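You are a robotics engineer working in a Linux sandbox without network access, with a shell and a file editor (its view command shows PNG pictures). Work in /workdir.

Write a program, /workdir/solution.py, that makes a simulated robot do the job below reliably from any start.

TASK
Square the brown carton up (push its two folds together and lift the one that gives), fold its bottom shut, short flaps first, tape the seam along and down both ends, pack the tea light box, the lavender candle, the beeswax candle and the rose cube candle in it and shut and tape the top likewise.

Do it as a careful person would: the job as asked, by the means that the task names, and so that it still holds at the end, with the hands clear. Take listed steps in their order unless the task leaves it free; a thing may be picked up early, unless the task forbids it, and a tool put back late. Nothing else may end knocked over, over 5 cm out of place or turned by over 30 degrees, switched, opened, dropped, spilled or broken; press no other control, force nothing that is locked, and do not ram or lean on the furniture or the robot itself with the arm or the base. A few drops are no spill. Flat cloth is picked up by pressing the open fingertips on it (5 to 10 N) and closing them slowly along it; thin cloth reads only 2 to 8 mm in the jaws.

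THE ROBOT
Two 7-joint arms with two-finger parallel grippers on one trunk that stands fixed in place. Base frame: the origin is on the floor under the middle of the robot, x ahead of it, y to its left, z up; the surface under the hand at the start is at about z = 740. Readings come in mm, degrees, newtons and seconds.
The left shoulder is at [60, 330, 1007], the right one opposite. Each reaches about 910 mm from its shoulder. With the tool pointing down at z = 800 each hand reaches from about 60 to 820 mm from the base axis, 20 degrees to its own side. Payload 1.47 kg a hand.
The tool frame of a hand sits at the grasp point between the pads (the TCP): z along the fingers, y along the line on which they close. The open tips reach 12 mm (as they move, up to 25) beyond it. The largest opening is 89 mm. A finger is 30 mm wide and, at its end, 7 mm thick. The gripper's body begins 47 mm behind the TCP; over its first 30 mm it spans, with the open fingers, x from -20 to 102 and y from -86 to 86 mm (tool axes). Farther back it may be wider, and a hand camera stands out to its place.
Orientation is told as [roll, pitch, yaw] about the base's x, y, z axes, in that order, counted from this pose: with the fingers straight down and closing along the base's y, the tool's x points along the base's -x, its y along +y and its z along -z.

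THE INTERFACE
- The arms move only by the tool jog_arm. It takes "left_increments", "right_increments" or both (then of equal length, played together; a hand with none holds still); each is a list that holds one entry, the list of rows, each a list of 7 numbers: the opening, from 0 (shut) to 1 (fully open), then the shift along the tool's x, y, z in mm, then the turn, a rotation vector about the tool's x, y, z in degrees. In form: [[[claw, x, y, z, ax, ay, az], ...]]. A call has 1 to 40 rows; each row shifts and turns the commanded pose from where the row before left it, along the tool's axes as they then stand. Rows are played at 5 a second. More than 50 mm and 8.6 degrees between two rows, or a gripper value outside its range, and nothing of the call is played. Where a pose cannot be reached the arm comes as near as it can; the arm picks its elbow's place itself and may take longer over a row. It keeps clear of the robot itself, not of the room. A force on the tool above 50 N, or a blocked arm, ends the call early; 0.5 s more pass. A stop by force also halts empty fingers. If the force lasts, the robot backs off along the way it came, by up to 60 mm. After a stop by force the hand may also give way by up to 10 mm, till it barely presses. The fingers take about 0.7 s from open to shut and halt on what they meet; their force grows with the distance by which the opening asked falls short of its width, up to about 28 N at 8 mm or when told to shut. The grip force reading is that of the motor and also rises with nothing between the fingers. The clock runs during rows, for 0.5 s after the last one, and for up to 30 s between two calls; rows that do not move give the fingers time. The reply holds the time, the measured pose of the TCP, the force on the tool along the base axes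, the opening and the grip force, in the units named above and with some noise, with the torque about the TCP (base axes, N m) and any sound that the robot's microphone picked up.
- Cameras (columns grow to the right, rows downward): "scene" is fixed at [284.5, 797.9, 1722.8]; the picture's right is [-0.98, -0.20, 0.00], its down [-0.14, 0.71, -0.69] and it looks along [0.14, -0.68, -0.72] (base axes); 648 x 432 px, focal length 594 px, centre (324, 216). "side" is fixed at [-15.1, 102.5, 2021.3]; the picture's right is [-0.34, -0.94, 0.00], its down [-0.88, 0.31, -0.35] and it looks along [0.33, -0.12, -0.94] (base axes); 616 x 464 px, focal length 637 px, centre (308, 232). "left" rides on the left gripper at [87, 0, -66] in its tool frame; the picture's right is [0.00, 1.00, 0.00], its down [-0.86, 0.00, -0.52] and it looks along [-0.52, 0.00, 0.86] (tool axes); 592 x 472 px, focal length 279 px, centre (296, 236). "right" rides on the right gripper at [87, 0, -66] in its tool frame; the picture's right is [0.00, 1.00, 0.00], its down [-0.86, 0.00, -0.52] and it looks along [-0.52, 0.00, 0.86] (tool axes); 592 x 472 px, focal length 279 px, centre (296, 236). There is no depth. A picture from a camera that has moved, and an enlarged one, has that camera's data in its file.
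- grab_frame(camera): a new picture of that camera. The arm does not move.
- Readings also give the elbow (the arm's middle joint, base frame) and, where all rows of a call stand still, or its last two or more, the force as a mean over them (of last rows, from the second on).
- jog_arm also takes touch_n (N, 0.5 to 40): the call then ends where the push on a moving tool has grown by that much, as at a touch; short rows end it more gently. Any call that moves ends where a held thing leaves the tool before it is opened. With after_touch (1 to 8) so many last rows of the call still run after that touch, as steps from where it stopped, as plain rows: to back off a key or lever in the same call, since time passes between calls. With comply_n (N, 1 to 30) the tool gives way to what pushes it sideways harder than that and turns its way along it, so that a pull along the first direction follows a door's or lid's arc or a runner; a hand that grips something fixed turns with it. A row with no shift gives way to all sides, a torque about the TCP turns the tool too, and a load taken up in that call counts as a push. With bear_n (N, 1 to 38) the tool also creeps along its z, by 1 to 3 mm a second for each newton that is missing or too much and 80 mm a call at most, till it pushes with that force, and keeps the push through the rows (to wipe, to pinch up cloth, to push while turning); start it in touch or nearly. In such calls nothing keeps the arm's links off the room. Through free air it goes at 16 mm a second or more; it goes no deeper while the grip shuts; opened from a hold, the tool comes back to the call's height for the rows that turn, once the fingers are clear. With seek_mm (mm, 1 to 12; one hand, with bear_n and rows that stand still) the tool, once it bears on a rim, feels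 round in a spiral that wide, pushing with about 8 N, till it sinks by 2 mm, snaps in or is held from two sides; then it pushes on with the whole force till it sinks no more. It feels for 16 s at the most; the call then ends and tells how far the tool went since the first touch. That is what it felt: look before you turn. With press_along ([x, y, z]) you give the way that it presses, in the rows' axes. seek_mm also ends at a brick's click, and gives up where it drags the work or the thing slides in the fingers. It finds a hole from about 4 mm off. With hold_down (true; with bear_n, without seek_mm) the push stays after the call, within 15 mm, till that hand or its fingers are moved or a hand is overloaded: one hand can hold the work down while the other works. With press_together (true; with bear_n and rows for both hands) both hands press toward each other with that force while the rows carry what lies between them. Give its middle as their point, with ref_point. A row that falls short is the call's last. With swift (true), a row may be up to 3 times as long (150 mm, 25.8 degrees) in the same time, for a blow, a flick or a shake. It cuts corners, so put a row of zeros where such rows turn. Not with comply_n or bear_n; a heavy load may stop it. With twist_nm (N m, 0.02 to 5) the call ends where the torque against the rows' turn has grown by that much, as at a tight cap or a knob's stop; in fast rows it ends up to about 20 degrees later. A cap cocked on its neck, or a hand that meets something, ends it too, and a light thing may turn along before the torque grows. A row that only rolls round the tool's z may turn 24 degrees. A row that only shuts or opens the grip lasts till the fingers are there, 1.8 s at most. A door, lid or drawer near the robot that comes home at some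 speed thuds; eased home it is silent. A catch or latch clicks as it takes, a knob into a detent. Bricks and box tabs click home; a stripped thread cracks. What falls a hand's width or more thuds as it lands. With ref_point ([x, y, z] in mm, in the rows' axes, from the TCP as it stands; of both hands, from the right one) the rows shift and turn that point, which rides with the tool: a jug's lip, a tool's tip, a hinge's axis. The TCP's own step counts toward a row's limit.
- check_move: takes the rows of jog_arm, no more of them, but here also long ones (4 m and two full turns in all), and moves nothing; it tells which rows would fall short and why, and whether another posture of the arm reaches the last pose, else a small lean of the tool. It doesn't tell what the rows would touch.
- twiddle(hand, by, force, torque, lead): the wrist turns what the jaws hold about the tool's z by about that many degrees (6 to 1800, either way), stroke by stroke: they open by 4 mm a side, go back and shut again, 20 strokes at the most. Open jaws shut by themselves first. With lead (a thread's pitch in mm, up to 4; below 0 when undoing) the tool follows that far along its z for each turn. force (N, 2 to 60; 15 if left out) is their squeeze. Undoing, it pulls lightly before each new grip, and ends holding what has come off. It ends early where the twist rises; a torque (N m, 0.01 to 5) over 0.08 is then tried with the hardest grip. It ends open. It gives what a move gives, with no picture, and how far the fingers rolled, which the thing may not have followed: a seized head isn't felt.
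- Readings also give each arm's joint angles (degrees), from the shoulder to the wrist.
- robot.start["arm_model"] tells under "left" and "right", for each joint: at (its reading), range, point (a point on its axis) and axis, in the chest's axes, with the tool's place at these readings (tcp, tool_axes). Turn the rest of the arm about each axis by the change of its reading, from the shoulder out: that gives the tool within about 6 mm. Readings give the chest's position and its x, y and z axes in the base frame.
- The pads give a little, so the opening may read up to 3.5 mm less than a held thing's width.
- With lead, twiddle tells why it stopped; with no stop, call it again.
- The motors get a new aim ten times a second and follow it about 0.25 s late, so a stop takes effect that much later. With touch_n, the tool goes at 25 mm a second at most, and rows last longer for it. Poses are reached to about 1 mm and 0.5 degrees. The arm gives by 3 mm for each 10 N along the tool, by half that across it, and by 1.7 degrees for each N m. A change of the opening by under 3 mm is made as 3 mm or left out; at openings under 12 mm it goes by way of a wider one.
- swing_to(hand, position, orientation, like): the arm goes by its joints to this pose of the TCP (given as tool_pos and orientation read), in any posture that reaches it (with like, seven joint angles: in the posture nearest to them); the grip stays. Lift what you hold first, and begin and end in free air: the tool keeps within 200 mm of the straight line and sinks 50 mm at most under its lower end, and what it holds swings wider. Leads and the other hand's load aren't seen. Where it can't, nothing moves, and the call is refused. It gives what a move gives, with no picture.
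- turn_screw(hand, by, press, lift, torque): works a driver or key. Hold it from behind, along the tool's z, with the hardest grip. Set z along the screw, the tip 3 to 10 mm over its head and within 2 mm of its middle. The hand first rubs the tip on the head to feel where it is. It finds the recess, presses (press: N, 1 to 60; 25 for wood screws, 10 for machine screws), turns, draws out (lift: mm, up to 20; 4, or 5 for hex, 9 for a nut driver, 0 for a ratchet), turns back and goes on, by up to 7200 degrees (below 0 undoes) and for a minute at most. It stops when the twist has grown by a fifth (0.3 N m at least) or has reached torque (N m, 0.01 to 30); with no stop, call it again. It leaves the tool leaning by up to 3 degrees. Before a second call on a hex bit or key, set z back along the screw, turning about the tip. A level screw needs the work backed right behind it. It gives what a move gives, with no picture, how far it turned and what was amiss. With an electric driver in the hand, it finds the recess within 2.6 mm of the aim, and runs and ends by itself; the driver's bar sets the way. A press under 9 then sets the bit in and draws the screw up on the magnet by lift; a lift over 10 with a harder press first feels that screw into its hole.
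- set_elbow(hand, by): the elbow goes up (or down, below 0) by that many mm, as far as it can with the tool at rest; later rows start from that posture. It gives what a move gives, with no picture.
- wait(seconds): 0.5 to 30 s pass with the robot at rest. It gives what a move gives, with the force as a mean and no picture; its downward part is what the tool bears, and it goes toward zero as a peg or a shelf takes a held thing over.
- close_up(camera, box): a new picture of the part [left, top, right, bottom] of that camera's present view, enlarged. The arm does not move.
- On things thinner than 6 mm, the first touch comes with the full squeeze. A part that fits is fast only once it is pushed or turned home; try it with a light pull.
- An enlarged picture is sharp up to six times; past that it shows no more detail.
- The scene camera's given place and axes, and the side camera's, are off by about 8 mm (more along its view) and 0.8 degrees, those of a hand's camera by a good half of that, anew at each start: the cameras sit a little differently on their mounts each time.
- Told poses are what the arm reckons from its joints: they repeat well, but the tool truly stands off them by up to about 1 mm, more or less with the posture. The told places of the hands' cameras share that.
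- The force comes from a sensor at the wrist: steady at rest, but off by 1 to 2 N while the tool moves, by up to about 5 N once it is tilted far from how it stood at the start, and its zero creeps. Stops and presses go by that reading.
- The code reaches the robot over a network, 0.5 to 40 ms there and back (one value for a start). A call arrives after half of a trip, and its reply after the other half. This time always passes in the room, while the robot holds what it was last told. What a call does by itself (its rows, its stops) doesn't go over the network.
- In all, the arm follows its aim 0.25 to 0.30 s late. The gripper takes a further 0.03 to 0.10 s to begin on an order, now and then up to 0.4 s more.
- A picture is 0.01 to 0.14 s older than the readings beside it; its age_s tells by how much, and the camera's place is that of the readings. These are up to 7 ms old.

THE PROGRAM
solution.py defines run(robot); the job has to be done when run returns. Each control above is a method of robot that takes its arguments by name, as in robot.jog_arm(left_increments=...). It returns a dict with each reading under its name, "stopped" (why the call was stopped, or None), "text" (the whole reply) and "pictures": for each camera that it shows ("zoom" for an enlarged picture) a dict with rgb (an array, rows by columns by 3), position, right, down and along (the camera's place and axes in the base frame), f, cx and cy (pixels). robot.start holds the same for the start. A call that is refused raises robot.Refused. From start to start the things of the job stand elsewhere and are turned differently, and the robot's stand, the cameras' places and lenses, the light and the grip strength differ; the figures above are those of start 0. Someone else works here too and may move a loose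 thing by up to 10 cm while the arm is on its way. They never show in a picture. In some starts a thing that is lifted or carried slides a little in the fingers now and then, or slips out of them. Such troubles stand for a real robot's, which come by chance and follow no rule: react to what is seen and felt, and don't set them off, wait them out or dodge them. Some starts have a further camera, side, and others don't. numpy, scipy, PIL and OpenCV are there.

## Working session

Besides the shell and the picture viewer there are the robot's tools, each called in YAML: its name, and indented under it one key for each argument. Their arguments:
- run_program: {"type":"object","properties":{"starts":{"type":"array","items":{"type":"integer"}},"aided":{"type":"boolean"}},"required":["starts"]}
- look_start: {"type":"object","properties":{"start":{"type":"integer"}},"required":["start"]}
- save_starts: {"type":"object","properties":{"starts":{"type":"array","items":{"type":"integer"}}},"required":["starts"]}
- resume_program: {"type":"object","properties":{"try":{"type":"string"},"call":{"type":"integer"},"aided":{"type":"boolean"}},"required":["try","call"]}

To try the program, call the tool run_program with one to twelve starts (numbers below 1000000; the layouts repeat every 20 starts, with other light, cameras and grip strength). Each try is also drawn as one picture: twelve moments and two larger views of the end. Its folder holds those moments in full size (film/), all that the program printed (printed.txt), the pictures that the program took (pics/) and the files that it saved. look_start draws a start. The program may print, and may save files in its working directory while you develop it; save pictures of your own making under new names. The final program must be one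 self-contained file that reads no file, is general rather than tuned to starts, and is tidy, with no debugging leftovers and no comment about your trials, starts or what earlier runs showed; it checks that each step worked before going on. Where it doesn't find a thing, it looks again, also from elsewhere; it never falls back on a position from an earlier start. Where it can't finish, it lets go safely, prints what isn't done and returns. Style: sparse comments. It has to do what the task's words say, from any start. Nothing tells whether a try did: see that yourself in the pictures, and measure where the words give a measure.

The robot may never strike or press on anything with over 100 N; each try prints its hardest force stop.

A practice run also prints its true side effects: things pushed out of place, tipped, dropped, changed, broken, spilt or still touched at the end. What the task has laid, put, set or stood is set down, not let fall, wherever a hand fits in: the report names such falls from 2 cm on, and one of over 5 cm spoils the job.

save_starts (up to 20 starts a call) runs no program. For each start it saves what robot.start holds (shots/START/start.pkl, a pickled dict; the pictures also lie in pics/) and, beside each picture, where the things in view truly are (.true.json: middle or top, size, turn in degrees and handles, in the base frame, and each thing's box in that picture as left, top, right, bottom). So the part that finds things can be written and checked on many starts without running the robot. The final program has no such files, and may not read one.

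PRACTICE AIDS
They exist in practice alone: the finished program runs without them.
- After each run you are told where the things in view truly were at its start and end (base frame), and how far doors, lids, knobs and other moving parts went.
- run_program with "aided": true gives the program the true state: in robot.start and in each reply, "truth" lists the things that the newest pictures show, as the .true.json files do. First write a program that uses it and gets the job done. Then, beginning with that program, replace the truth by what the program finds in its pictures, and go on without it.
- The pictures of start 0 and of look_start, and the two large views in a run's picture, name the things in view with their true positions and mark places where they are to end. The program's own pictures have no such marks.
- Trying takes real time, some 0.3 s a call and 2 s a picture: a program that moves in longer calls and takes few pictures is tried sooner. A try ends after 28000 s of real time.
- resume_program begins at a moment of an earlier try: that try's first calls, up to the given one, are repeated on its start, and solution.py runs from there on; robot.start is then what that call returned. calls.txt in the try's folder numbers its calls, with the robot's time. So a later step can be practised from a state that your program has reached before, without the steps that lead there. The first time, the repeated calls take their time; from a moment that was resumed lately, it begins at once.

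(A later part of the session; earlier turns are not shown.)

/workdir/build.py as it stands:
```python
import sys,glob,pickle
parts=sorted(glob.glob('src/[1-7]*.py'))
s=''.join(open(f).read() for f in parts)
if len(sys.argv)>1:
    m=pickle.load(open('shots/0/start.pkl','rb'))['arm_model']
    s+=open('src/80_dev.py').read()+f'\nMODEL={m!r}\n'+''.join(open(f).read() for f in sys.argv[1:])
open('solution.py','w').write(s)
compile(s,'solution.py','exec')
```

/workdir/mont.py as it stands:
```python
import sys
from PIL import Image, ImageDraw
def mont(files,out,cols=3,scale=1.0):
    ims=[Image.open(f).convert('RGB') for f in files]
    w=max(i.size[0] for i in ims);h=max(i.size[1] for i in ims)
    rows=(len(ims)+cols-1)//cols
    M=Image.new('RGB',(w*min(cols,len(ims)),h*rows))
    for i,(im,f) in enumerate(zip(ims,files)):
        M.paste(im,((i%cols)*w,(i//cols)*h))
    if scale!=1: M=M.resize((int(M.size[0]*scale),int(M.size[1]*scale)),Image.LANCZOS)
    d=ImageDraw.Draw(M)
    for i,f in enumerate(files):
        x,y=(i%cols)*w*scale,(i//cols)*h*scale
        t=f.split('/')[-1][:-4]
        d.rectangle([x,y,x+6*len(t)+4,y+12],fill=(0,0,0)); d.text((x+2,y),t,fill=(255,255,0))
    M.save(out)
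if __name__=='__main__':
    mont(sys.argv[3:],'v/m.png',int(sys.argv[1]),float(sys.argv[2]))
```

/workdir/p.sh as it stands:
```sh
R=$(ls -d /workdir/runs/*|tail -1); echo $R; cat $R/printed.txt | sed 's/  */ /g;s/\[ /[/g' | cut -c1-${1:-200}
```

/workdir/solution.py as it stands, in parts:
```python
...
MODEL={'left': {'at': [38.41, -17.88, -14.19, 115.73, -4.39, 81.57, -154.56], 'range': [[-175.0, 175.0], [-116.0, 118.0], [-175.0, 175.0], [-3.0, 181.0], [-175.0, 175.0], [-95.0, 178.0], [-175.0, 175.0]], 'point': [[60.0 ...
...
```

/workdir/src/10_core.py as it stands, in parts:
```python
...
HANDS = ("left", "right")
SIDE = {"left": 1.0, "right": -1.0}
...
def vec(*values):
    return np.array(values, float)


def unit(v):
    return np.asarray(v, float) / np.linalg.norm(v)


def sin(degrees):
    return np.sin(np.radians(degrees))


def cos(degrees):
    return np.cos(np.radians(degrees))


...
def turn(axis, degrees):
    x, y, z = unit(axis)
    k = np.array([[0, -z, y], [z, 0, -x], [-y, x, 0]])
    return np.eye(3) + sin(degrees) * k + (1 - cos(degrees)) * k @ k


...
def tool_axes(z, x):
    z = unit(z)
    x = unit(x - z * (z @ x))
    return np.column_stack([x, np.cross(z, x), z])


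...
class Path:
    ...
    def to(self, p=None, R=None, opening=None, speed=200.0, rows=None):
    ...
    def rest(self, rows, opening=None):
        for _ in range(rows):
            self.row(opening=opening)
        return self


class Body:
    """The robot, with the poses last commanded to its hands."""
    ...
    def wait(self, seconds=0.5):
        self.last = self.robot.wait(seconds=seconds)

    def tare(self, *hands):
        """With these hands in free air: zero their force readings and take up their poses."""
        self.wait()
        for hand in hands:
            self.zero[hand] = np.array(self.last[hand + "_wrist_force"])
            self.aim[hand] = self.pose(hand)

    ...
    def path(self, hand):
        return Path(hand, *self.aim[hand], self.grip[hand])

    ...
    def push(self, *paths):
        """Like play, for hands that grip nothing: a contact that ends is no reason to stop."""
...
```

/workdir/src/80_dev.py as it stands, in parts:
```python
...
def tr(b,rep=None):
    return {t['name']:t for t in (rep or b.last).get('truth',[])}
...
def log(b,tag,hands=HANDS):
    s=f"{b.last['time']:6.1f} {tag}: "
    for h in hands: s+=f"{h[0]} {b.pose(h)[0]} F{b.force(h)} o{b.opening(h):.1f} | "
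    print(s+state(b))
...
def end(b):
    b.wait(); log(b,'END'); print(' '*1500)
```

run_program:
  starts: [4]
  aided: true

```text
start 4: the program ran to its end; ended at 88 s after 38 calls; force stops 0; side effects: none; picture: runs/011_start4/film.png
truly, at the start (base frame, mm): brown carton middle [482.0, -59.0, 742.0], turned -95.0 degrees; tea light box middle [532.0, 170.0, 758.0], turned 4.0 degrees; brown carton inside top [437.0, -55.0, 808.0], turned -95.0 degrees; lavender candle middle [429.0, 107.0, 760.0], turned -58.0 degrees; beeswax candle middle [690.0, 51.0, 757.0], turned 45.0 degrees; rose cube candle middle [627.0, 178.0, 758.0], turned -107.0 degrees; brown carton back wall middle [471.0, -188.0, 750.0], turned to 178.0 degrees (shut 90.0, open 0.0); brown carton back bottom flap middle [387.0, -181.0, 750.0], turned to 0.0 degrees (shut 90.0, open 0.0); brown carton front bottom flap middle [398.0, -52.0, 742.0], turned to 0.0 degrees (shut 90.0, open 0.0); brown carton left wall middle [484.0, -29.0, 748.0], turned to 2.0 degrees (shut 90.0, open 0.0); brown carton left bottom flap middle [404.0, -22.0, 748.0], turned to 0.0 degrees (shut 90.0, open 0.0); brown carton back top flap middle [555.0, -195.0, 750.0], turned to 0.0 degrees (shut 90.0, open 0.0); brown carton front top flap middle [565.0, -66.0, 742.0], turned to 0.0 degrees (shut 90.0, open 0.0); brown carton left top flap middle [564.0, -35.0, 748.0], turned to 0.0 degrees (shut 90.0, open 0.0); red tape gun middle [557.0, -381.0, 769.0], turned -5.0 degrees
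truly, at the end (base frame, mm): brown carton middle [392.0, -61.0, 856.0], turned -96.0 degrees; tea light box middle [532.0, 170.0, 758.0], turned 4.0 degrees; brown carton inside top [459.0, -68.0, 901.0], turned -96.0 degrees; lavender candle middle [429.0, 107.0, 760.0], turned -58.0 degrees; beeswax candle middle [690.0, 51.0, 757.0], turned 45.0 degrees; rose cube candle middle [627.0, 178.0, 758.0], turned -107.0 degrees; brown carton left bottom flap middle [461.0, 2.0, 936.0], turned to 0.0 degrees (shut 90.0, open 0.0); brown carton right bottom flap middle [440.0, -190.0, 936.0], turned to -0.0 degrees (shut 90.0, open 0.0); brown carton left wall middle [461.0, 2.0, 856.0], turned to 65.4 degrees (shut 90.0, open 0.0); brown carton right wall middle [440.0, -190.0, 856.0], turned to 65.4 degrees (shut 90.0, open 0.0); brown carton front bottom flap middle [392.0, -61.0, 940.0], turned to 0.0 degrees (shut 90.0, open 0.0); brown carton back bottom flap middle [508.0, -127.0, 940.0], turned to 0.1 degrees (shut 90.0, open 0.0); brown carton left top flap middle [461.0, 2.0, 777.0], turned to 0.0 degrees (shut 90.0, open 0.0); brown carton back wall middle [508.0, -127.0, 856.0], turned to 114.6 degrees (shut 90.0, open 0.0); brown carton right top flap middle [440.0, -190.0, 777.0], turned to -0.0 degrees (shut 90.0, open 0.0); red tape gun middle [557.0, -381.0, 769.0], turned -5.0 degrees
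truly, parts that move: brown carton back wall turns from 90 (shut) to 0 (open) degrees: 178 at the start, 82.5 to 178 on the way, 114.6 at the end; brown carton back bottom flap turns from 90 (shut) to 0 (open) degrees: 0 at the start, 0 to 0.1 on the way, 0.1 at the end; brown carton front bottom flap turns from 90 (shut) to 0 (open) degrees: 0 at the start, 0 to 0.1 on the way, 0 at the end; brown carton left wall turns from 90 (shut) to 0 (open) degrees: 2 at the start, 2 to 97.5 on the way, 65.4 at the end; brown carton left bottom flap turns from 90 (shut) to 0 (open) degrees: 0 at the start, 0 to 0 on the way, 0 at the end; brown carton back top flap turns from 90 (shut) to 0 (open) degrees: 0 at the start, 0 to 0.3 on the way, 0.3 at the end; brown carton front top flap turns from 90 (shut) to 0 (open) degrees: 0 at the start, 0 to 1.3 on the way, 1.3 at the end; brown carton left top flap turns from 90 (shut) to 0 (open) degrees: 0 at the start, 0 to 0 on the way, 0 at the end
shut_open': [90.0, 0.0]}, {'name': 'brown carton left top flap', 'centre': [461.0, 2.0, 777.0], 'handles': [[461.0, 2.0, 752.0]], 'moves': 'turns', 'axis': [-0.86, 0.51, 0.0], 'pivot': [461.0, 2.0, 810.0], 'now': 0.0, 'shut_open': [90.0, 0.0]}, {'name': 'brown carton back wall', 'centre': [508.0, -127.0, 856.0], 'moves': 'turns', 'axis': [0.0, 0.0, 1.0], 'pivot': [497.0, -221.0, 856.0], 'now': 114.6, 'shut_open': [90.0, 0.0]}, {'name': 'brown carton right top flap', 'centre': [440.0, -190.0, 777.0], 'handles': [[440.0, -190.0, 752.0]], 'moves': 'turns', 'axis': [0.86, -0.51, 0.0], 'pivot': [440.0, -190.0, 810.0], 'now': -0.0, 'shut_open': [90.0, 0.0]}, {'name': 'red tape gun', 'centre': [557.0, -381.0, 769.0], 'size': [307.0, 125.0, 58.0], 'yaw': -5.0, 'tilt': 0, 'foot_top_z': [740.0, 798.0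], 'handles': [[463.0, -390.0, 769.0]]}]
  88.5 END: l [496.3 103.  987.3] F[-1.   0.8 -1.6] o76.4 | r [ 460.3 -318.2  988.2] F[ 0.2 -0.2  0. ] o75.6 | C[392, -61, 856] y-96 t90 Bw=115 Lw=65 Rw=65
```

```bash
cd /workdir; sh p.sh | grep -v name; R=$(ls -d runs/*|tail -1); tail -1 $R/calls.txt; python3 mont.py 3 0.9 $R/d0*.png
```

```text
/workdir/runs/011_start4
 17.0 above: l [493.8 59.2 785.5] F[0. 0. 0.] o60.0 | r [459.5 -306.7 785.4] F[0. 0. 0.] o60.0 | C[482, -59, 742] y-95 t0 Bw=178 Lw=2 
 21.5 th 2 D=320.0: l [494.1 51.4 762.5] F[0.9 22.9 6.6] o60.4 | r [461.9 -298.2 768.7] F[-3. -26.2 2.6] o60.0 | C[483, -58, 742] y-95 t0 Bw=178 Lw=2 
 24.1 th 8 D=319.5: l [494.3 51.8 762.4] F[1.3 23.3 6.7] o60.4 | r [461.6 -296.7 781.9] F[-2. -25.1 2. ] o60.0 | C[483, -57, 742] y-95 t0 Bw=172 Lw=8 
 26.6 th 14 D=318.3: l [494.2 52.4 762.4] F[1.1 18.5 5.3] o60.4 | r [462.2 -294. 795.9] F[-1.3 -17.3 2. ] o60.0 | C[483, -57, 742] y-95 t0 Bw=166 Lw=14 
 29.2 th 22 D=315.5: l [493.9 52.2 762.4] F[1.4 11.4 2.7] o60.0 | r [462.6 -289.1 813.4] F[-0.7 -10. 1.5] o60.0 | C[483, -58, 742] y-95 t0 Bw=158 Lw=22 
 31.8 th 32 D=310.0: l [493.4 52. 762.2] F[2. 7.5 1.6] o60.0 | r [463.2 -279.8 833. ] F[-0.5 -6.9 1.6] o60.0 | C[483, -59, 742] y-95 t0 Bw=148 Lw=32 
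 34.3 th 40 D=303.9: l [492.7 52.5 762. ] F[1.3 5.3 -0.4] o60.0 | r [464.2 -269.1 847.8] F[-0.4 -5.2 1.6] o60.0 | C[482, -59, 742] y-95 t0 Bw=140 Lw=40 
 35.9 th 40 D=306.8: l [491.8 54.2 762. ] F[0.7 2.5 -1. ] o60.0 | r [463.3 -270.8 846.9] F[-0.4 -2.7 0.5] o60.0 | C[482, -57, 743] y-95 t1 Bw=143 Lw=37 
 37.4 regrip: l [492.1 53.8 762.3] F[0.3 3.6 0. ] o60.0 | r [462.7 -283.3 824. ] F[-0.5 -3.6 1. ] o60.0 | C[482, -57, 742] y-95 t0 Bw=152 Lw=28 
 40.0 th 45 D=304.4: l [492.7 49.4 762. ] F[1.3 11.3 0.5] o60.0 | r [464.3 -273.4 845.2] F[-1.5 -8.9 4.6] o60.4 | C[482, -61, 742] y-95 t0 Bw=141 Lw=39 
 42.5 th 60 D=290.0: l [492. 32.3 762.1] F[2.1 14.7 -0.5] o60.0 | r [465.9 -270. 865.9] F[-1. -10.4 10.1] o61.2 | C[482, -80, 742] y-95 t0 Bw=127 Lw=53 
 45.1 th 75 D=267.6: l [491.7 18.1 763.9] F[1.6 16.3 -1.6] o60.0 | r [468.1 -258.8 881.6] F[-2.8 -9.9 18.2] o62.4 | C[482, -97, 745] y-94 t2 Bw=111 Lw=69 
 47.6 th 93 D=225.1: l [491.4 17.9 767.3] F[0.7 11.4 -1.8] o60.4 | r [472.9 -213.8 891. ] F[-6.2 -2.6 29.5] o64.4 | C[482, -99, 750] y-94 t5 Bw=86 Lw=94 
 50.6 left set: l [480.6 17.5 815. ] F[-2.9 13.9 2.4] o77.6 | r [473.1 -215.7 891.1] F[-6.3 -5.9 29.6] o64.8 | C[483, -99, 742] y-94 t0 Bw=92 Lw=88 
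 STOP stopped in row 3 (left hand): the held thing left the tool; the commanded pose is now the measured one
 56.4 right set: l [480.2 15.1 815.4] F[-1.5 2.6 0.5] o76.4 | r [472.7 -229.7 841.7] F[2.6 -8.8 43.8] o85.6 | C[485, -100, 742] y-93 t0 Bw=99 Lw=81 
 58.2 pressed: l [480.1 13.3 814.8] F[-2.5 9.2 1.7] o76.8 | r [472.9 -226.2 841.6] F[2.6 -13.1 44.2] o87.2 | C[485, -100, 742] y-93 t0 Bw=97 Lw=83 
 STOP stopped in row 4 (right hand): the held thing left the tool; the commanded pose is now the measured one
 63.1 lifted: l [480.2 10. 894.9] F[-1.3 7.2 0.3] o76.4 | r [460.6 -224.7 895.7] F[0. -4.4 -0.4] o76.0 | C[477, -106, 799] y-96 t9 Bw=82 Lw=98 
 68.4 turned: l [495. 8.5 895.9] F[-1.4 5.3 -4.3] o76.4 | r [475.2 -226. 896.4] F[-0.3 -5.3 -0.7] o76.0 | C[389, -99, 889] y-104 t90 Bw=82 Ft=1 Lw=98 
[7.2 47.6 22.7 70.2 20.6 97.1 118.2] [-4.4 28.5 4.6 96.1 23.6 97.6 98.3]
 70.6 down: l [494.9 9. 865.1] F[-1.6 4.4 -3.5] o76.4 | r [475.2 -226. 865.4] F[-0.2 -4.2 -0.6] o76.0 | C[389, -98, 858] y-104 t90 Bw=83 Ft=1 Lw=97 
 71.7 down: l [494.8 8.4 864.5] F[-1.6 4.7 -2. ] o76.8 | r [476.1 -226.3 863.4] F[-0.5 -5.9 0.5] o76.0 | C[390, -98, 857] y-104 t90 Bw=83 Ft=1 Lw=97 
 74.6 free: l [497.5 41.9 863.2] F[-1.8 0.3 -4.1] o76.4 | r [472.8 -258.5 863.9] F[0. -0.3 0. ] o75.6 | C[392, -61, 856] y-96 t90 Bw=115 Lw=65 Rw=65 
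 76.8 away: l [496.3 103.1 987.4] F[-0.8 1. -1.4] o76.4 | r [460.3 -318.2 988.2] F[0.3 -0.2 -0.1] o75.6 | C[392, -61, 856] y-96 t90 Bw=115 Lw=65 Rw=65 
 87.5 10s: l [496.3 103. 987.3] F[-1.2 1. -1.7] o76.4 | r [460.3 -318.3 988.2] F[0.2 -0.1 -0.1] o75.6 | C[392, -61, 856] y-96 t90 Bw=115 Lw=65 Rw=65 
 88.5 END: l [496.3 103. 987.3] F[-1. 0.8 -1.6] o76.4 | r [460.3 -318.2 988.2] F[0.2 -0.2 0. ] o75.6 | C[392, -61, 856] y-96 t90 Bw=115 Lw=65 Rw=65 
 
38 88.5 s wait
```

View /workdir/v/m.png

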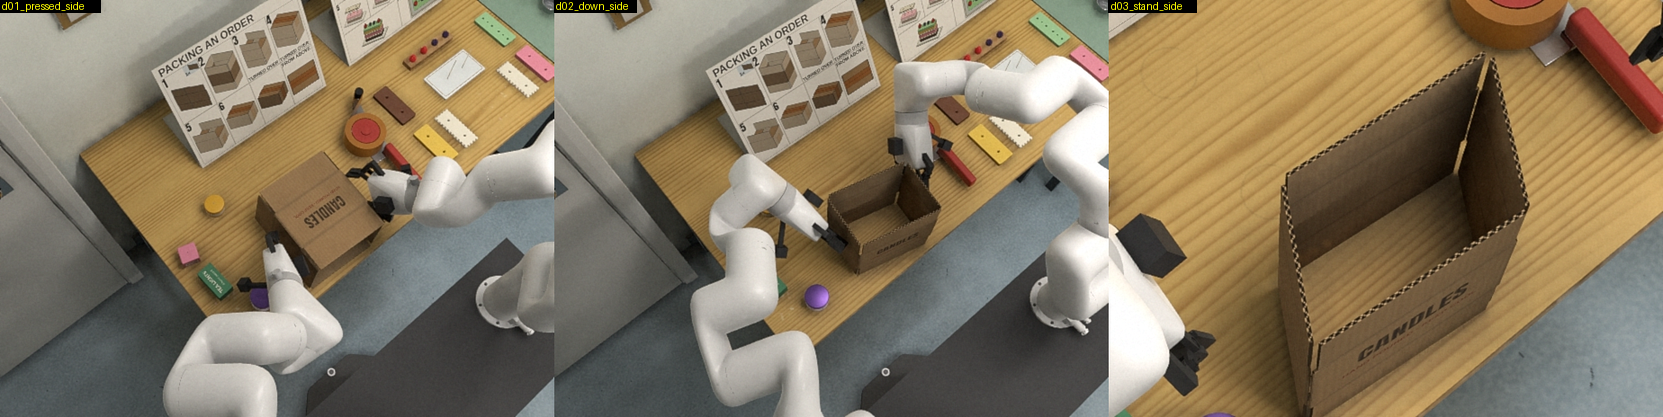

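```bash
cd /workdir
cat > src/tc.py <<'EOF'
def tip(o): return np.sqrt(55**2-(o/2-9)**2)-30
def side_pose(h,P,u,tilt=0,pitch=0,d=0,O=60):
    out=-u*SIDE[h]
    R=turn(u,pitch)@tool_axes(-out*sin(tilt)-Z*cos(tilt),out*cos(tilt)-Z*sin(tilt))
    return P-R@vec(-15,0,tip(O)-d),R
def corners(b):
    T=tr(b); c=T['brown carton']; u=vec(cos(c['yaw']),sin(c['yaw']),0); v=np.cross(Z,u)
    th=[T[k]['now'] for k in ('brown carton left wall','brown carton right wall') if k in T]
    th=th[0] if th else 180-T['brown carton back wall']['now']
    A=vec(*c['centre'])+1.75*v-95*u; e=130*(u*cos(th)+v*sin(th))
    return A,A+190*u,A+190*u+e,A+e
EOF
cat > src/t3.py <<'EOF'
def run(robot):
    b=Body(robot,MODEL); b.tare(*HANDS)
    for th in [120,150]:
        A,B,C,D=corners(b); M=(A+C)/2; d=unit(C-A); r=np.linalg.norm(C-A)/2
        P=lambda h,r,dz=0: side_pose(h,M-d*SIDE[h]*r+Z*dz,d,25,O=30)
        b.push(*[b.path(h).to(*P(h,r+25,100),opening=30).to(*P(h,r+15)).rest(2) for h in HANDS]); b.tare(*HANDS)
        r1=np.sqrt(190**2+130**2+2*190*130*cos(th))/2
        for rr in np.linspace(r-15,r1,4)[1:]:
            b.push(*[b.path(h).to(*P(h,rr),speed=30).rest(2) for h in HANDS]); log(b,'in')
        b.wait(5); log(b,'held')
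        b.push(*[b.path(h).to(*P(h,r+15),speed=30).rest(2) for h in HANDS]); log(b,'out')
        b.wait(5); log(b,'5s')
    b.push(*[b.path(h).to(*P(h,r+25,150)).rest(2) for h in HANDS])
    end(b)
EOF
python3 build.py src/tc.py src/t3.py
```

```text
(no output)
```

resume_program:
  try: "011_start4"
  call: 38
  aided: true

```text
start 4: the program ran to its end; ended at 140 s after 19 calls; force stops 0; side effects: none; picture: runs/012_start4/film.png
truly, at the start (base frame, mm): brown carton middle [482.0, -59.0, 742.0], turned -95.0 degrees; tea light box middle [532.0, 170.0, 758.0], turned 4.0 degrees; brown carton inside top [437.0, -55.0, 808.0], turned -95.0 degrees; lavender candle middle [429.0, 107.0, 760.0], turned -58.0 degrees; beeswax candle middle [690.0, 51.0, 757.0], turned 45.0 degrees; rose cube candle middle [627.0, 178.0, 758.0], turned -107.0 degrees; brown carton back wall middle [471.0, -188.0, 750.0], turned to 178.0 degrees (shut 90.0, open 0.0); brown carton back bottom flap middle [387.0, -181.0, 750.0], turned to 0.0 degrees (shut 90.0, open 0.0); brown carton front bottom flap middle [398.0, -52.0, 742.0], turned to 0.0 degrees (shut 90.0, open 0.0); brown carton left wall middle [484.0, -29.0, 748.0], turned to 2.0 degrees (shut 90.0, open 0.0); brown carton left bottom flap middle [404.0, -22.0, 748.0], turned to 0.0 degrees (shut 90.0, open 0.0); brown carton back top flap middle [555.0, -195.0, 750.0], turned to 0.0 degrees (shut 90.0, open 0.0); brown carton front top flap middle [565.0, -66.0, 742.0], turned to 0.0 degrees (shut 90.0, open 0.0); brown carton left top flap middle [564.0, -35.0, 748.0], turned to 0.0 degrees (shut 90.0, open 0.0); red tape gun middle [557.0, -381.0, 769.0], turned -5.0 degrees
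truly, at the end (base frame, mm): brown carton middle [384.0, -89.0, 856.0], turned -103.0 degrees; tea light box middle [532.0, 170.0, 758.0], turned 4.0 degrees; lavender candle middle [429.0, 107.0, 760.0], turned -58.0 degrees; beeswax candle middle [690.0, 51.0, 757.0], turned 45.0 degrees; rose cube candle middle [627.0, 178.0, 758.0], turned -107.0 degrees; brown carton right bottom flap middle [430.0, -190.0, 936.0], turned to 0.8 degrees (shut 90.0, open 0.0); brown carton left bottom flap middle [471.0, -2.0, 936.0], turned to 1.3 degrees (shut 90.0, open 0.0); brown carton back bottom flap middle [517.0, -102.0, 940.0], turned to 0.3 degrees (shut 90.0, open 0.0); brown carton front bottom flap middle [384.0, -89.0, 940.0], turned to 0.3 degrees (shut 90.0, open 0.0); brown carton right wall middle [430.0, -190.0, 856.0], turned to 97.0 degrees (shut 90.0, open 0.0); brown carton left wall middle [471.0, -1.0, 856.0], turned to 97.0 degrees (shut 90.0, open 0.0); brown carton back wall middle [517.0, -102.0, 856.0], turned to 83.0 degrees (shut 90.0, open 0.0); brown carton right top flap middle [430.0, -190.0, 777.0], turned to -0.0 degrees (shut 90.0, open 0.0); brown carton left top flap middle [471.0, -1.0, 777.0], turned to 0.0 degrees (shut 90.0, open 0.0); brown carton back top flap middle [516.0, -102.0, 773.0], turned to 1.0 degrees (shut 90.0, open 0.0); red tape gun middle [557.0, -381.0, 769.0], turned -5.0 degrees
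truly, parts that move: brown carton back wall turns from 90 (shut) to 0 (open) degrees: 178 at the start, 45 to 178 on the way, 83 at the end; brown carton back bottom flap turns from 90 (shut) to 0 (open) degrees: 0 at the start, 0 to 0.3 on the way, 0.3 at the end; brown carton front bottom flap turns from 90 (shut) to 0 (open) degrees: 0 at the start, 0 to 0.3 on the way, 0.3 at the end; brown carton left wall turns from 90 (shut) to 0 (open) degrees: 2 at the start, 2 to 135.1 on the way, 97 at the end; brown carton left bottom flap turns from 90 (shut) to 0 (open) degrees: 0 at the start, 0 to 1.3 on the way, 1.3 at the end; brown carton back top flap turns from 90 (shut) to 0 (open) degrees: 0 at the start, 0 to 2.7 on the way, 1 at the end; brown carton front top flap turns from 90 (shut) to 0 (open) degrees: 0 at the start, -2.1 to 1.3 on the way, 0.5 at the end; brown carton left top flap turns from 90 (shut) to 0 (open) degrees: 0 at the start, 0 to 0 on the way, 0 at the end
Lw=115 
 120.5 in: l [415.7  -6.2 871.4] F[-1.6  7.7  1. ] o30.0 | r [ 485.1 -184.7  871.5] F[ 1.2 -7.3 -0.6] o30.0 | C[390, -122, 856] y-110 t90 Bw=45 Ft=1 Lb=1 Lw=135 
 122.3 in: l [427.4  -8.1 871.5] F[-2.9 33.8  7.4] o32.0 | r [ 482.1 -184.   872. ] F[  1.3 -34.6   0.1] o32.0 | C[392, -115, 857] y-117 t90 Bt=3 Bw=45 Ft=-2 Lb=1 Lw=135 
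 127.8 held: l [427.4  -8.1 871.5] F[-2.9 33.8  7.1] o32.0 | r [ 482.1 -184.   872. ] F[  1.4 -34.7   0.1] o32.0 | C[392, -115, 856] y-117 t90 Bt=3 Bw=45 Ft=-2 Lb=1 Lw=135 
 131.7 out: l [390.5  53.1 871.6] F[ 0.3 -0.1 -0.4] o29.6 | r [ 509.6 -243.7  870.5] F[ 0.  -0.1  0.1] o29.6 | C[384, -89, 856] y-103 t90 Bt=1 Bw=83 Lb=1 Lw=97 
 137.2 5s: l [390.5  53.  871.6] F[-0.1 -0.2 -0.1] o29.6 | r [ 509.6 -243.7  870.5] F[ 0.1 -0.1  0.1] o29.6 | C[384, -89, 856] y-103 t90 Bt=1 Bw=83 Lb=1 Lw=97 
 140.0 END: l [ 386.5   62.2 1021.2] F[ 0.2  0.  -0.4] o29.6 | r [ 513.  -253.2 1020.5] F[-0.1 -0.2  0.1] o29.6 | C[384, -89, 856] y-103 t90 Bt=1 Bw=83 Lb=1 Lw=97
```

```bash
cd /workdir; sh p.sh | grep -v name; R=$(ls -d runs/*|tail -1); tail -1 $R/calls.txt
```

```text
/workdir/runs/012_start4
 95.4 in: l [405.2 31.1 872.1] F[-0.2 2.3 0. ] o29.6 | r [494.5 -219.4 872.4] F[0.9 -1.9 1.6] o30.0 | C[385, -77, 856] y-102 t90 Bw=93 Ft=1 Lb=1 Lw=87 
 97.0 in: l [409.5 19.2 871.9] F[-0.4 2.7 0.2] o29.6 | r [490.3 -208.4 872.5] F[0.9 -3. 0.7] o30.0 | C[383, -92, 856] y-106 t90 Bw=76 Ft=1 Lb=1 Lw=104 
 98.5 in: l [414.1 7.8 871.8] F[-0.4 3.1 0.5] o29.6 | r [485.9 -197.2 872.2] F[0.9 -2.8 0.4] o30.0 | C[384, -106, 856] y-109 t90 Bw=61 Ft=1 Lb=1 Lw=119 
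 104.0 held: l [414.1 7.7 871.8] F[-0.1 2.9 0.3] o29.6 | r [485.8 -197.1 872.2] F[0.8 -2.7 0.5] o30.0 | C[384, -106, 856] y-109 t90 Bw=60 Ft=1 Lb=1 Lw=120 
 107.4 out: l [391. 69. 871.5] F[0.1 0. 0.1] o29.6 | r [508.7 -257.8 872. ] F[0.2 0.3 -0.2] o29.6 | C[386, -75, 856] y-100 t90 Bw=98 Ft=1 Lb=1 Lw=82 
 112.9 5s: l [391.1 69. 871.5] F[0. -0.2 0. ] o29.6 | r [508.7 -257.8 872. ] F[0.3 0.3 -0.2] o29.6 | C[386, -75, 856] y-100 t90 Bw=98 Ft=1 Lb=1 Lw=82 
 118.8 in: l [407.8 8.4 871.6] F[-0.7 1.5 -0.2] o29.6 | r [491.7 -200.2 871.4] F[0.5 -1.8 0.1] o30.0 | C[384, -104, 856] y-107 t90 Bw=65 Ft=1 Lb=1 Lw=115 
 120.5 in: l [415.7 -6.2 871.4] F[-1.6 7.7 1. ] o30.0 | r [485.1 -184.7 871.5] F[1.2 -7.3 -0.6] o30.0 | C[390, -122, 856] y-110 t90 Bw=45 Ft=1 Lb=1 Lw=135 
 122.3 in: l [427.4 -8.1 871.5] F[-2.9 33.8 7.4] o32.0 | r [482.1 -184. 872. ] F[1.3 -34.6 0.1] o32.0 | C[392, -115, 857] y-117 t90 Bt=3 Bw=45 Ft=-2 Lb=1 Lw=135 
 127.8 held: l [427.4 -8.1 871.5] F[-2.9 33.8 7.1] o32.0 | r [482.1 -184. 872. ] F[1.4 -34.7 0.1] o32.0 | C[392, -115, 856] y-117 t90 Bt=3 Bw=45 Ft=-2 Lb=1 Lw=135 
 131.7 out: l [390.5 53.1 871.6] F[0.3 -0.1 -0.4] o29.6 | r [509.6 -243.7 870.5] F[0. -0.1 0.1] o29.6 | C[384, -89, 856] y-103 t90 Bt=1 Bw=83 Lb=1 Lw=97 
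 137.2 5s: l [390.5 53. 871.6] F[-0.1 -0.2 -0.1] o29.6 | r [509.6 -243.7 870.5] F[0.1 -0.1 0.1] o29.6 | C[384, -89, 856] y-103 t90 Bt=1 Bw=83 Lb=1 Lw=97 
 140.0 END: l [386.5 62.2 1021.2] F[0.2 0. -0.4] o29.6 | r [513. -253.2 1020.5] F[-0.1 -0.2 0.1] o29.6 | C[384, -89, 856] y-103 t90 Bt=1 Bw=83 Lb=1 Lw=97 
 
57 140.0 s wait
```

```bash
cd /workdir && ls && cat build.py && cat src/10_core.py
```

```text
build.py
fitk.py
mont.py
p.sh
pics
rect.py
runs
shots
solution.py
src
start0
t.py
t_ik.py
tools.py
v
import sys,glob,pickle
parts=sorted(glob.glob('src/[1-7]*.py'))
s=''.join(open(f).read() for f in parts)
if len(sys.argv)>1:
    m=pickle.load(open('shots/0/start.pkl','rb'))['arm_model']
    s+=open('src/80_dev.py').read()+f'\nMODEL={m!r}\n'+''.join(open(f).read() for f in sys.argv[1:])
open('solution.py','w').write(s)
compile(s,'solution.py','exec')
"""Set up a flat carton, tape its bottom, pack four goods into it and tape its top."""
import re

import cv2
import numpy as np
from scipy import ndimage
from scipy.optimize import least_squares, minimize
from scipy.spatial.transform import Rotation

X, Y, Z = np.eye(3)
DOWN = np.diag([-1.0, 1.0, -1.0])
HANDS = ("left", "right")
SIDE = {"left": 1.0, "right": -1.0}
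SPAN = 89.0


class Trouble(Exception):
    """A step did not work out."""


# ---------------------------------------------------------------- geometry

def vec(*values):
    return np.array(values, float)


def unit(v):
    return np.asarray(v, float) / np.linalg.norm(v)


def sin(degrees):
    return np.sin(np.radians(degrees))


def cos(degrees):
    return np.cos(np.radians(degrees))


def heading(v):
    return float(np.degrees(np.arctan2(v[1], v[0])))


def wrap(degrees, period=360.0):
    return (degrees + period / 2) % period - period / 2


def turn(axis, degrees):
    x, y, z = unit(axis)
    k = np.array([[0, -z, y], [z, 0, -x], [-y, x, 0]])
    return np.eye(3) + sin(degrees) * k + (1 - cos(degrees)) * k @ k


def rotvec(R):
    return Rotation.from_matrix(R).as_rotvec(degrees=True)


def from_rotvec(v):
    return Rotation.from_rotvec(v, degrees=True).as_matrix()


def tool_axes(z, x):
    z = unit(z)
    x = unit(x - z * (z @ x))
    return np.column_stack([x, np.cross(z, x), z])


class Chain:
    """Kinematics of one arm."""

    def __init__(self, model, chest):
        self.at = np.array(model["at"])
        self.low, self.high = np.array(model["range"]).T
        self.points = np.array(model["point"]) + chest
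        self.axes = np.array([unit(a) for a in model["axis"]])
        self.tcp = np.array(model["tcp"]) + chest
        self.tool = Rotation.from_matrix(np.array(model["tool_axes"]).T).as_matrix()

    def forward(self, q):
        R, t = np.eye(3), np.zeros(3)
        points, axes = [], []
        for point, axis, angle in zip(self.points, self.axes, q - self.at):
            points.append(R @ point + t)
            axes.append(R @ axis)
            step = turn(axis, angle)
            t = t + R @ (point - step @ point)
            R = R @ step
        return R @ self.tcp + t, R @ self.tool, np.array(points), np.array(axes)

    def solve(self, p, R, seed, margin=6.0, steps=80):
        """Joint angles near the seed that reach the pose, or None."""
        q = np.array(seed, float)
        for i in range(steps):
            here, axes_now, points, axes = self.forward(q)
            error = np.r_[(p - here) / 300, np.radians(rotvec(R @ axes_now.T))]
            if np.linalg.norm(error) < 2e-3 and i > 8:
                return q
            J = np.vstack([np.cross(axes, here - points).T / 300, axes.T])
            stuck = (q <= self.low + margin) | (q >= self.high - margin)
            W = np.where(stuck, 0.05, 1.0)
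            inverse = (J * W).T @ np.linalg.inv((J * W) @ J.T + 1e-3 * np.eye(6))
            pull = np.radians(seed - q) * (0.2 if i < steps // 3 else 0.0)
            step = np.degrees(inverse @ error + pull - inverse @ (J @ pull))
            step *= min(1.0, 25 / max(np.abs(step).max(), 1e-9))
            q = np.clip(q + step, self.low + margin, self.high - margin)
        return None


# ---------------------------------------------------------------- motion

class Path:
    """Rows for one hand, as absolute poses and openings."""

    def __init__(self, hand, p, R, grip):
        self.hand, self.p, self.R, self.grip = hand, p, R, grip
        self.rows = []

    def row(self, p=None, R=None, opening=None):
        self.p = self.p if p is None else np.array(p, float)
        self.R = self.R if R is None else R
        self.grip = self.grip if opening is None else float(np.clip(opening / SPAN, 0, 1))
        self.rows.append((self.p, self.R, self.grip))
        return self

    def count(self, p, R, speed):
        angle = np.linalg.norm(rotvec(self.R.T @ R))
        return int(max(1, np.ceil(5 * np.linalg.norm(p - self.p) / speed), np.ceil(angle / 8)))

    def to(self, p=None, R=None, opening=None, speed=200.0, rows=None):
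        p0, R0 = self.p, self.R
        p = p0 if p is None else np.array(p, float)
        R = R0 if R is None else R
        n = max(rows or 1, self.count(p, R, speed))
        v = rotvec(R0.T @ R)
        for f in np.arange(1, n + 1) / n:
            self.row(p0 + f * (p - p0), R0 @ from_rotvec(f * v), opening)
        return self

    def by(self, shift, **options):
        return self.to(self.p + shift, **options)

    def rest(self, rows, opening=None):
        for _ in range(rows):
            self.row(opening=opening)
        return self


class Body:
    """The robot, with the poses last commanded to its hands."""

    def __init__(self, robot, model):
        self.robot = robot
        self.last = robot.start
        chest = np.array(self.last["chest position"])
        self.chain = {h: Chain(model[h], chest) for h in HANDS}
        self.zero = {h: np.zeros(3) for h in HANDS}
        self.aim = {h: self.pose(h) for h in HANDS}
        self.grip = {h: min(1.0, self.opening(h) / SPAN) for h in HANDS}

    def pose(self, hand):
        R = Rotation.from_euler("xyz", self.last[hand + "_orientation"], degrees=True).as_matrix()
        return np.array(self.last[hand + "_tool_pos"]), R @ DOWN

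    def force(self, hand):
        return np.array(self.last[hand + "_wrist_force"]) - self.zero[hand]

    def opening(self, hand):
        return self.last[hand + "_opening"]

    def joints(self, hand):
        return np.array(self.last[hand + "_joint angles"])

    def wait(self, seconds=0.5):
        self.last = self.robot.wait(seconds=seconds)

    def tare(self, *hands):
        """With these hands in free air: zero their force readings and take up their poses."""
        self.wait()
        for hand in hands:
            self.zero[hand] = np.array(self.last[hand + "_wrist_force"])
            self.aim[hand] = self.pose(hand)

    def unloaded(self, hand):
        p, R = self.pose(hand)
        return p - vec(0.5, 0.7, 0.4) * self.force(hand), R

    def path(self, hand):
        return Path(hand, *self.aim[hand], self.grip[hand])

    def play(self, *paths, **options):
        """Play paths together; returns why they were cut short, or None."""
        total = max(len(path.rows) for path in paths)
        for path in paths:
            path.rest(total - len(path.rows))
        self.played = 0
        while self.played < total:
            increments = {}
            for path in paths:
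                (p0, R0), rows = self.aim[path.hand], []
                for p, R, grip in path.rows[self.played:self.played + 40]:
                    rows.append([float(v) for v in (grip, *(R0.T @ (p - p0)), *rotvec(R0.T @ R))])
                    p0, R0, self.grip[path.hand] = p, R, grip
                self.aim[path.hand] = p0, R0
                increments[path.hand + "_increments"] = [rows]
            self.last = self.robot.jog_arm(**increments, **options)
            stopped = self.last["stopped"]
            row = re.search(r"row (\d+)", stopped or "")
            self.played += int(row.group(1)) if row else len(rows)
            if not stopped and any(self.astray(path.hand) for path in paths):
                self.wait()
                if any(self.astray(path.hand) for path in paths):
                    stopped = "fell short"
            if stopped:
                self.wait()
                for path in paths:
                    self.aim[path.hand] = self.unloaded(path.hand)
                return stopped
        return None

    def push(self, *paths):
        """Like play, for hands that grip nothing: a contact that ends is no reason to stop."""
        while True:
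            stopped = self.play(*paths)
            if not stopped or "left the tool" not in stopped:
                return stopped
            done = min(self.played, len(paths[0].rows) - 1)
            for path in paths:
                p, R, grip = path.rows[done]
                path.rows = self.path(path.hand).to(p, R, grip * SPAN, rows=3).rows + path.rows[done + 1:]

    def astray(self, hand):
        (p, R), (p0, R0) = self.unloaded(hand), self.aim[hand]
        return np.linalg.norm(p - p0) > 5 + 0.5 * np.linalg.norm(self.force(hand)) or np.linalg.norm(rotvec(R0.T @ R)) > 4 + 0.2 * np.linalg.norm(self.force(hand))

    def swing(self, hand, p, R, like):
        angles = Rotation.from_matrix(R @ DOWN).as_euler("xyz", degrees=True)
        self.last = self.robot.swing_to(hand=hand, position=[float(v) for v in p],
                                        orientation=angles.tolist(), like=[float(v) for v in like])
        self.tare(hand)
```

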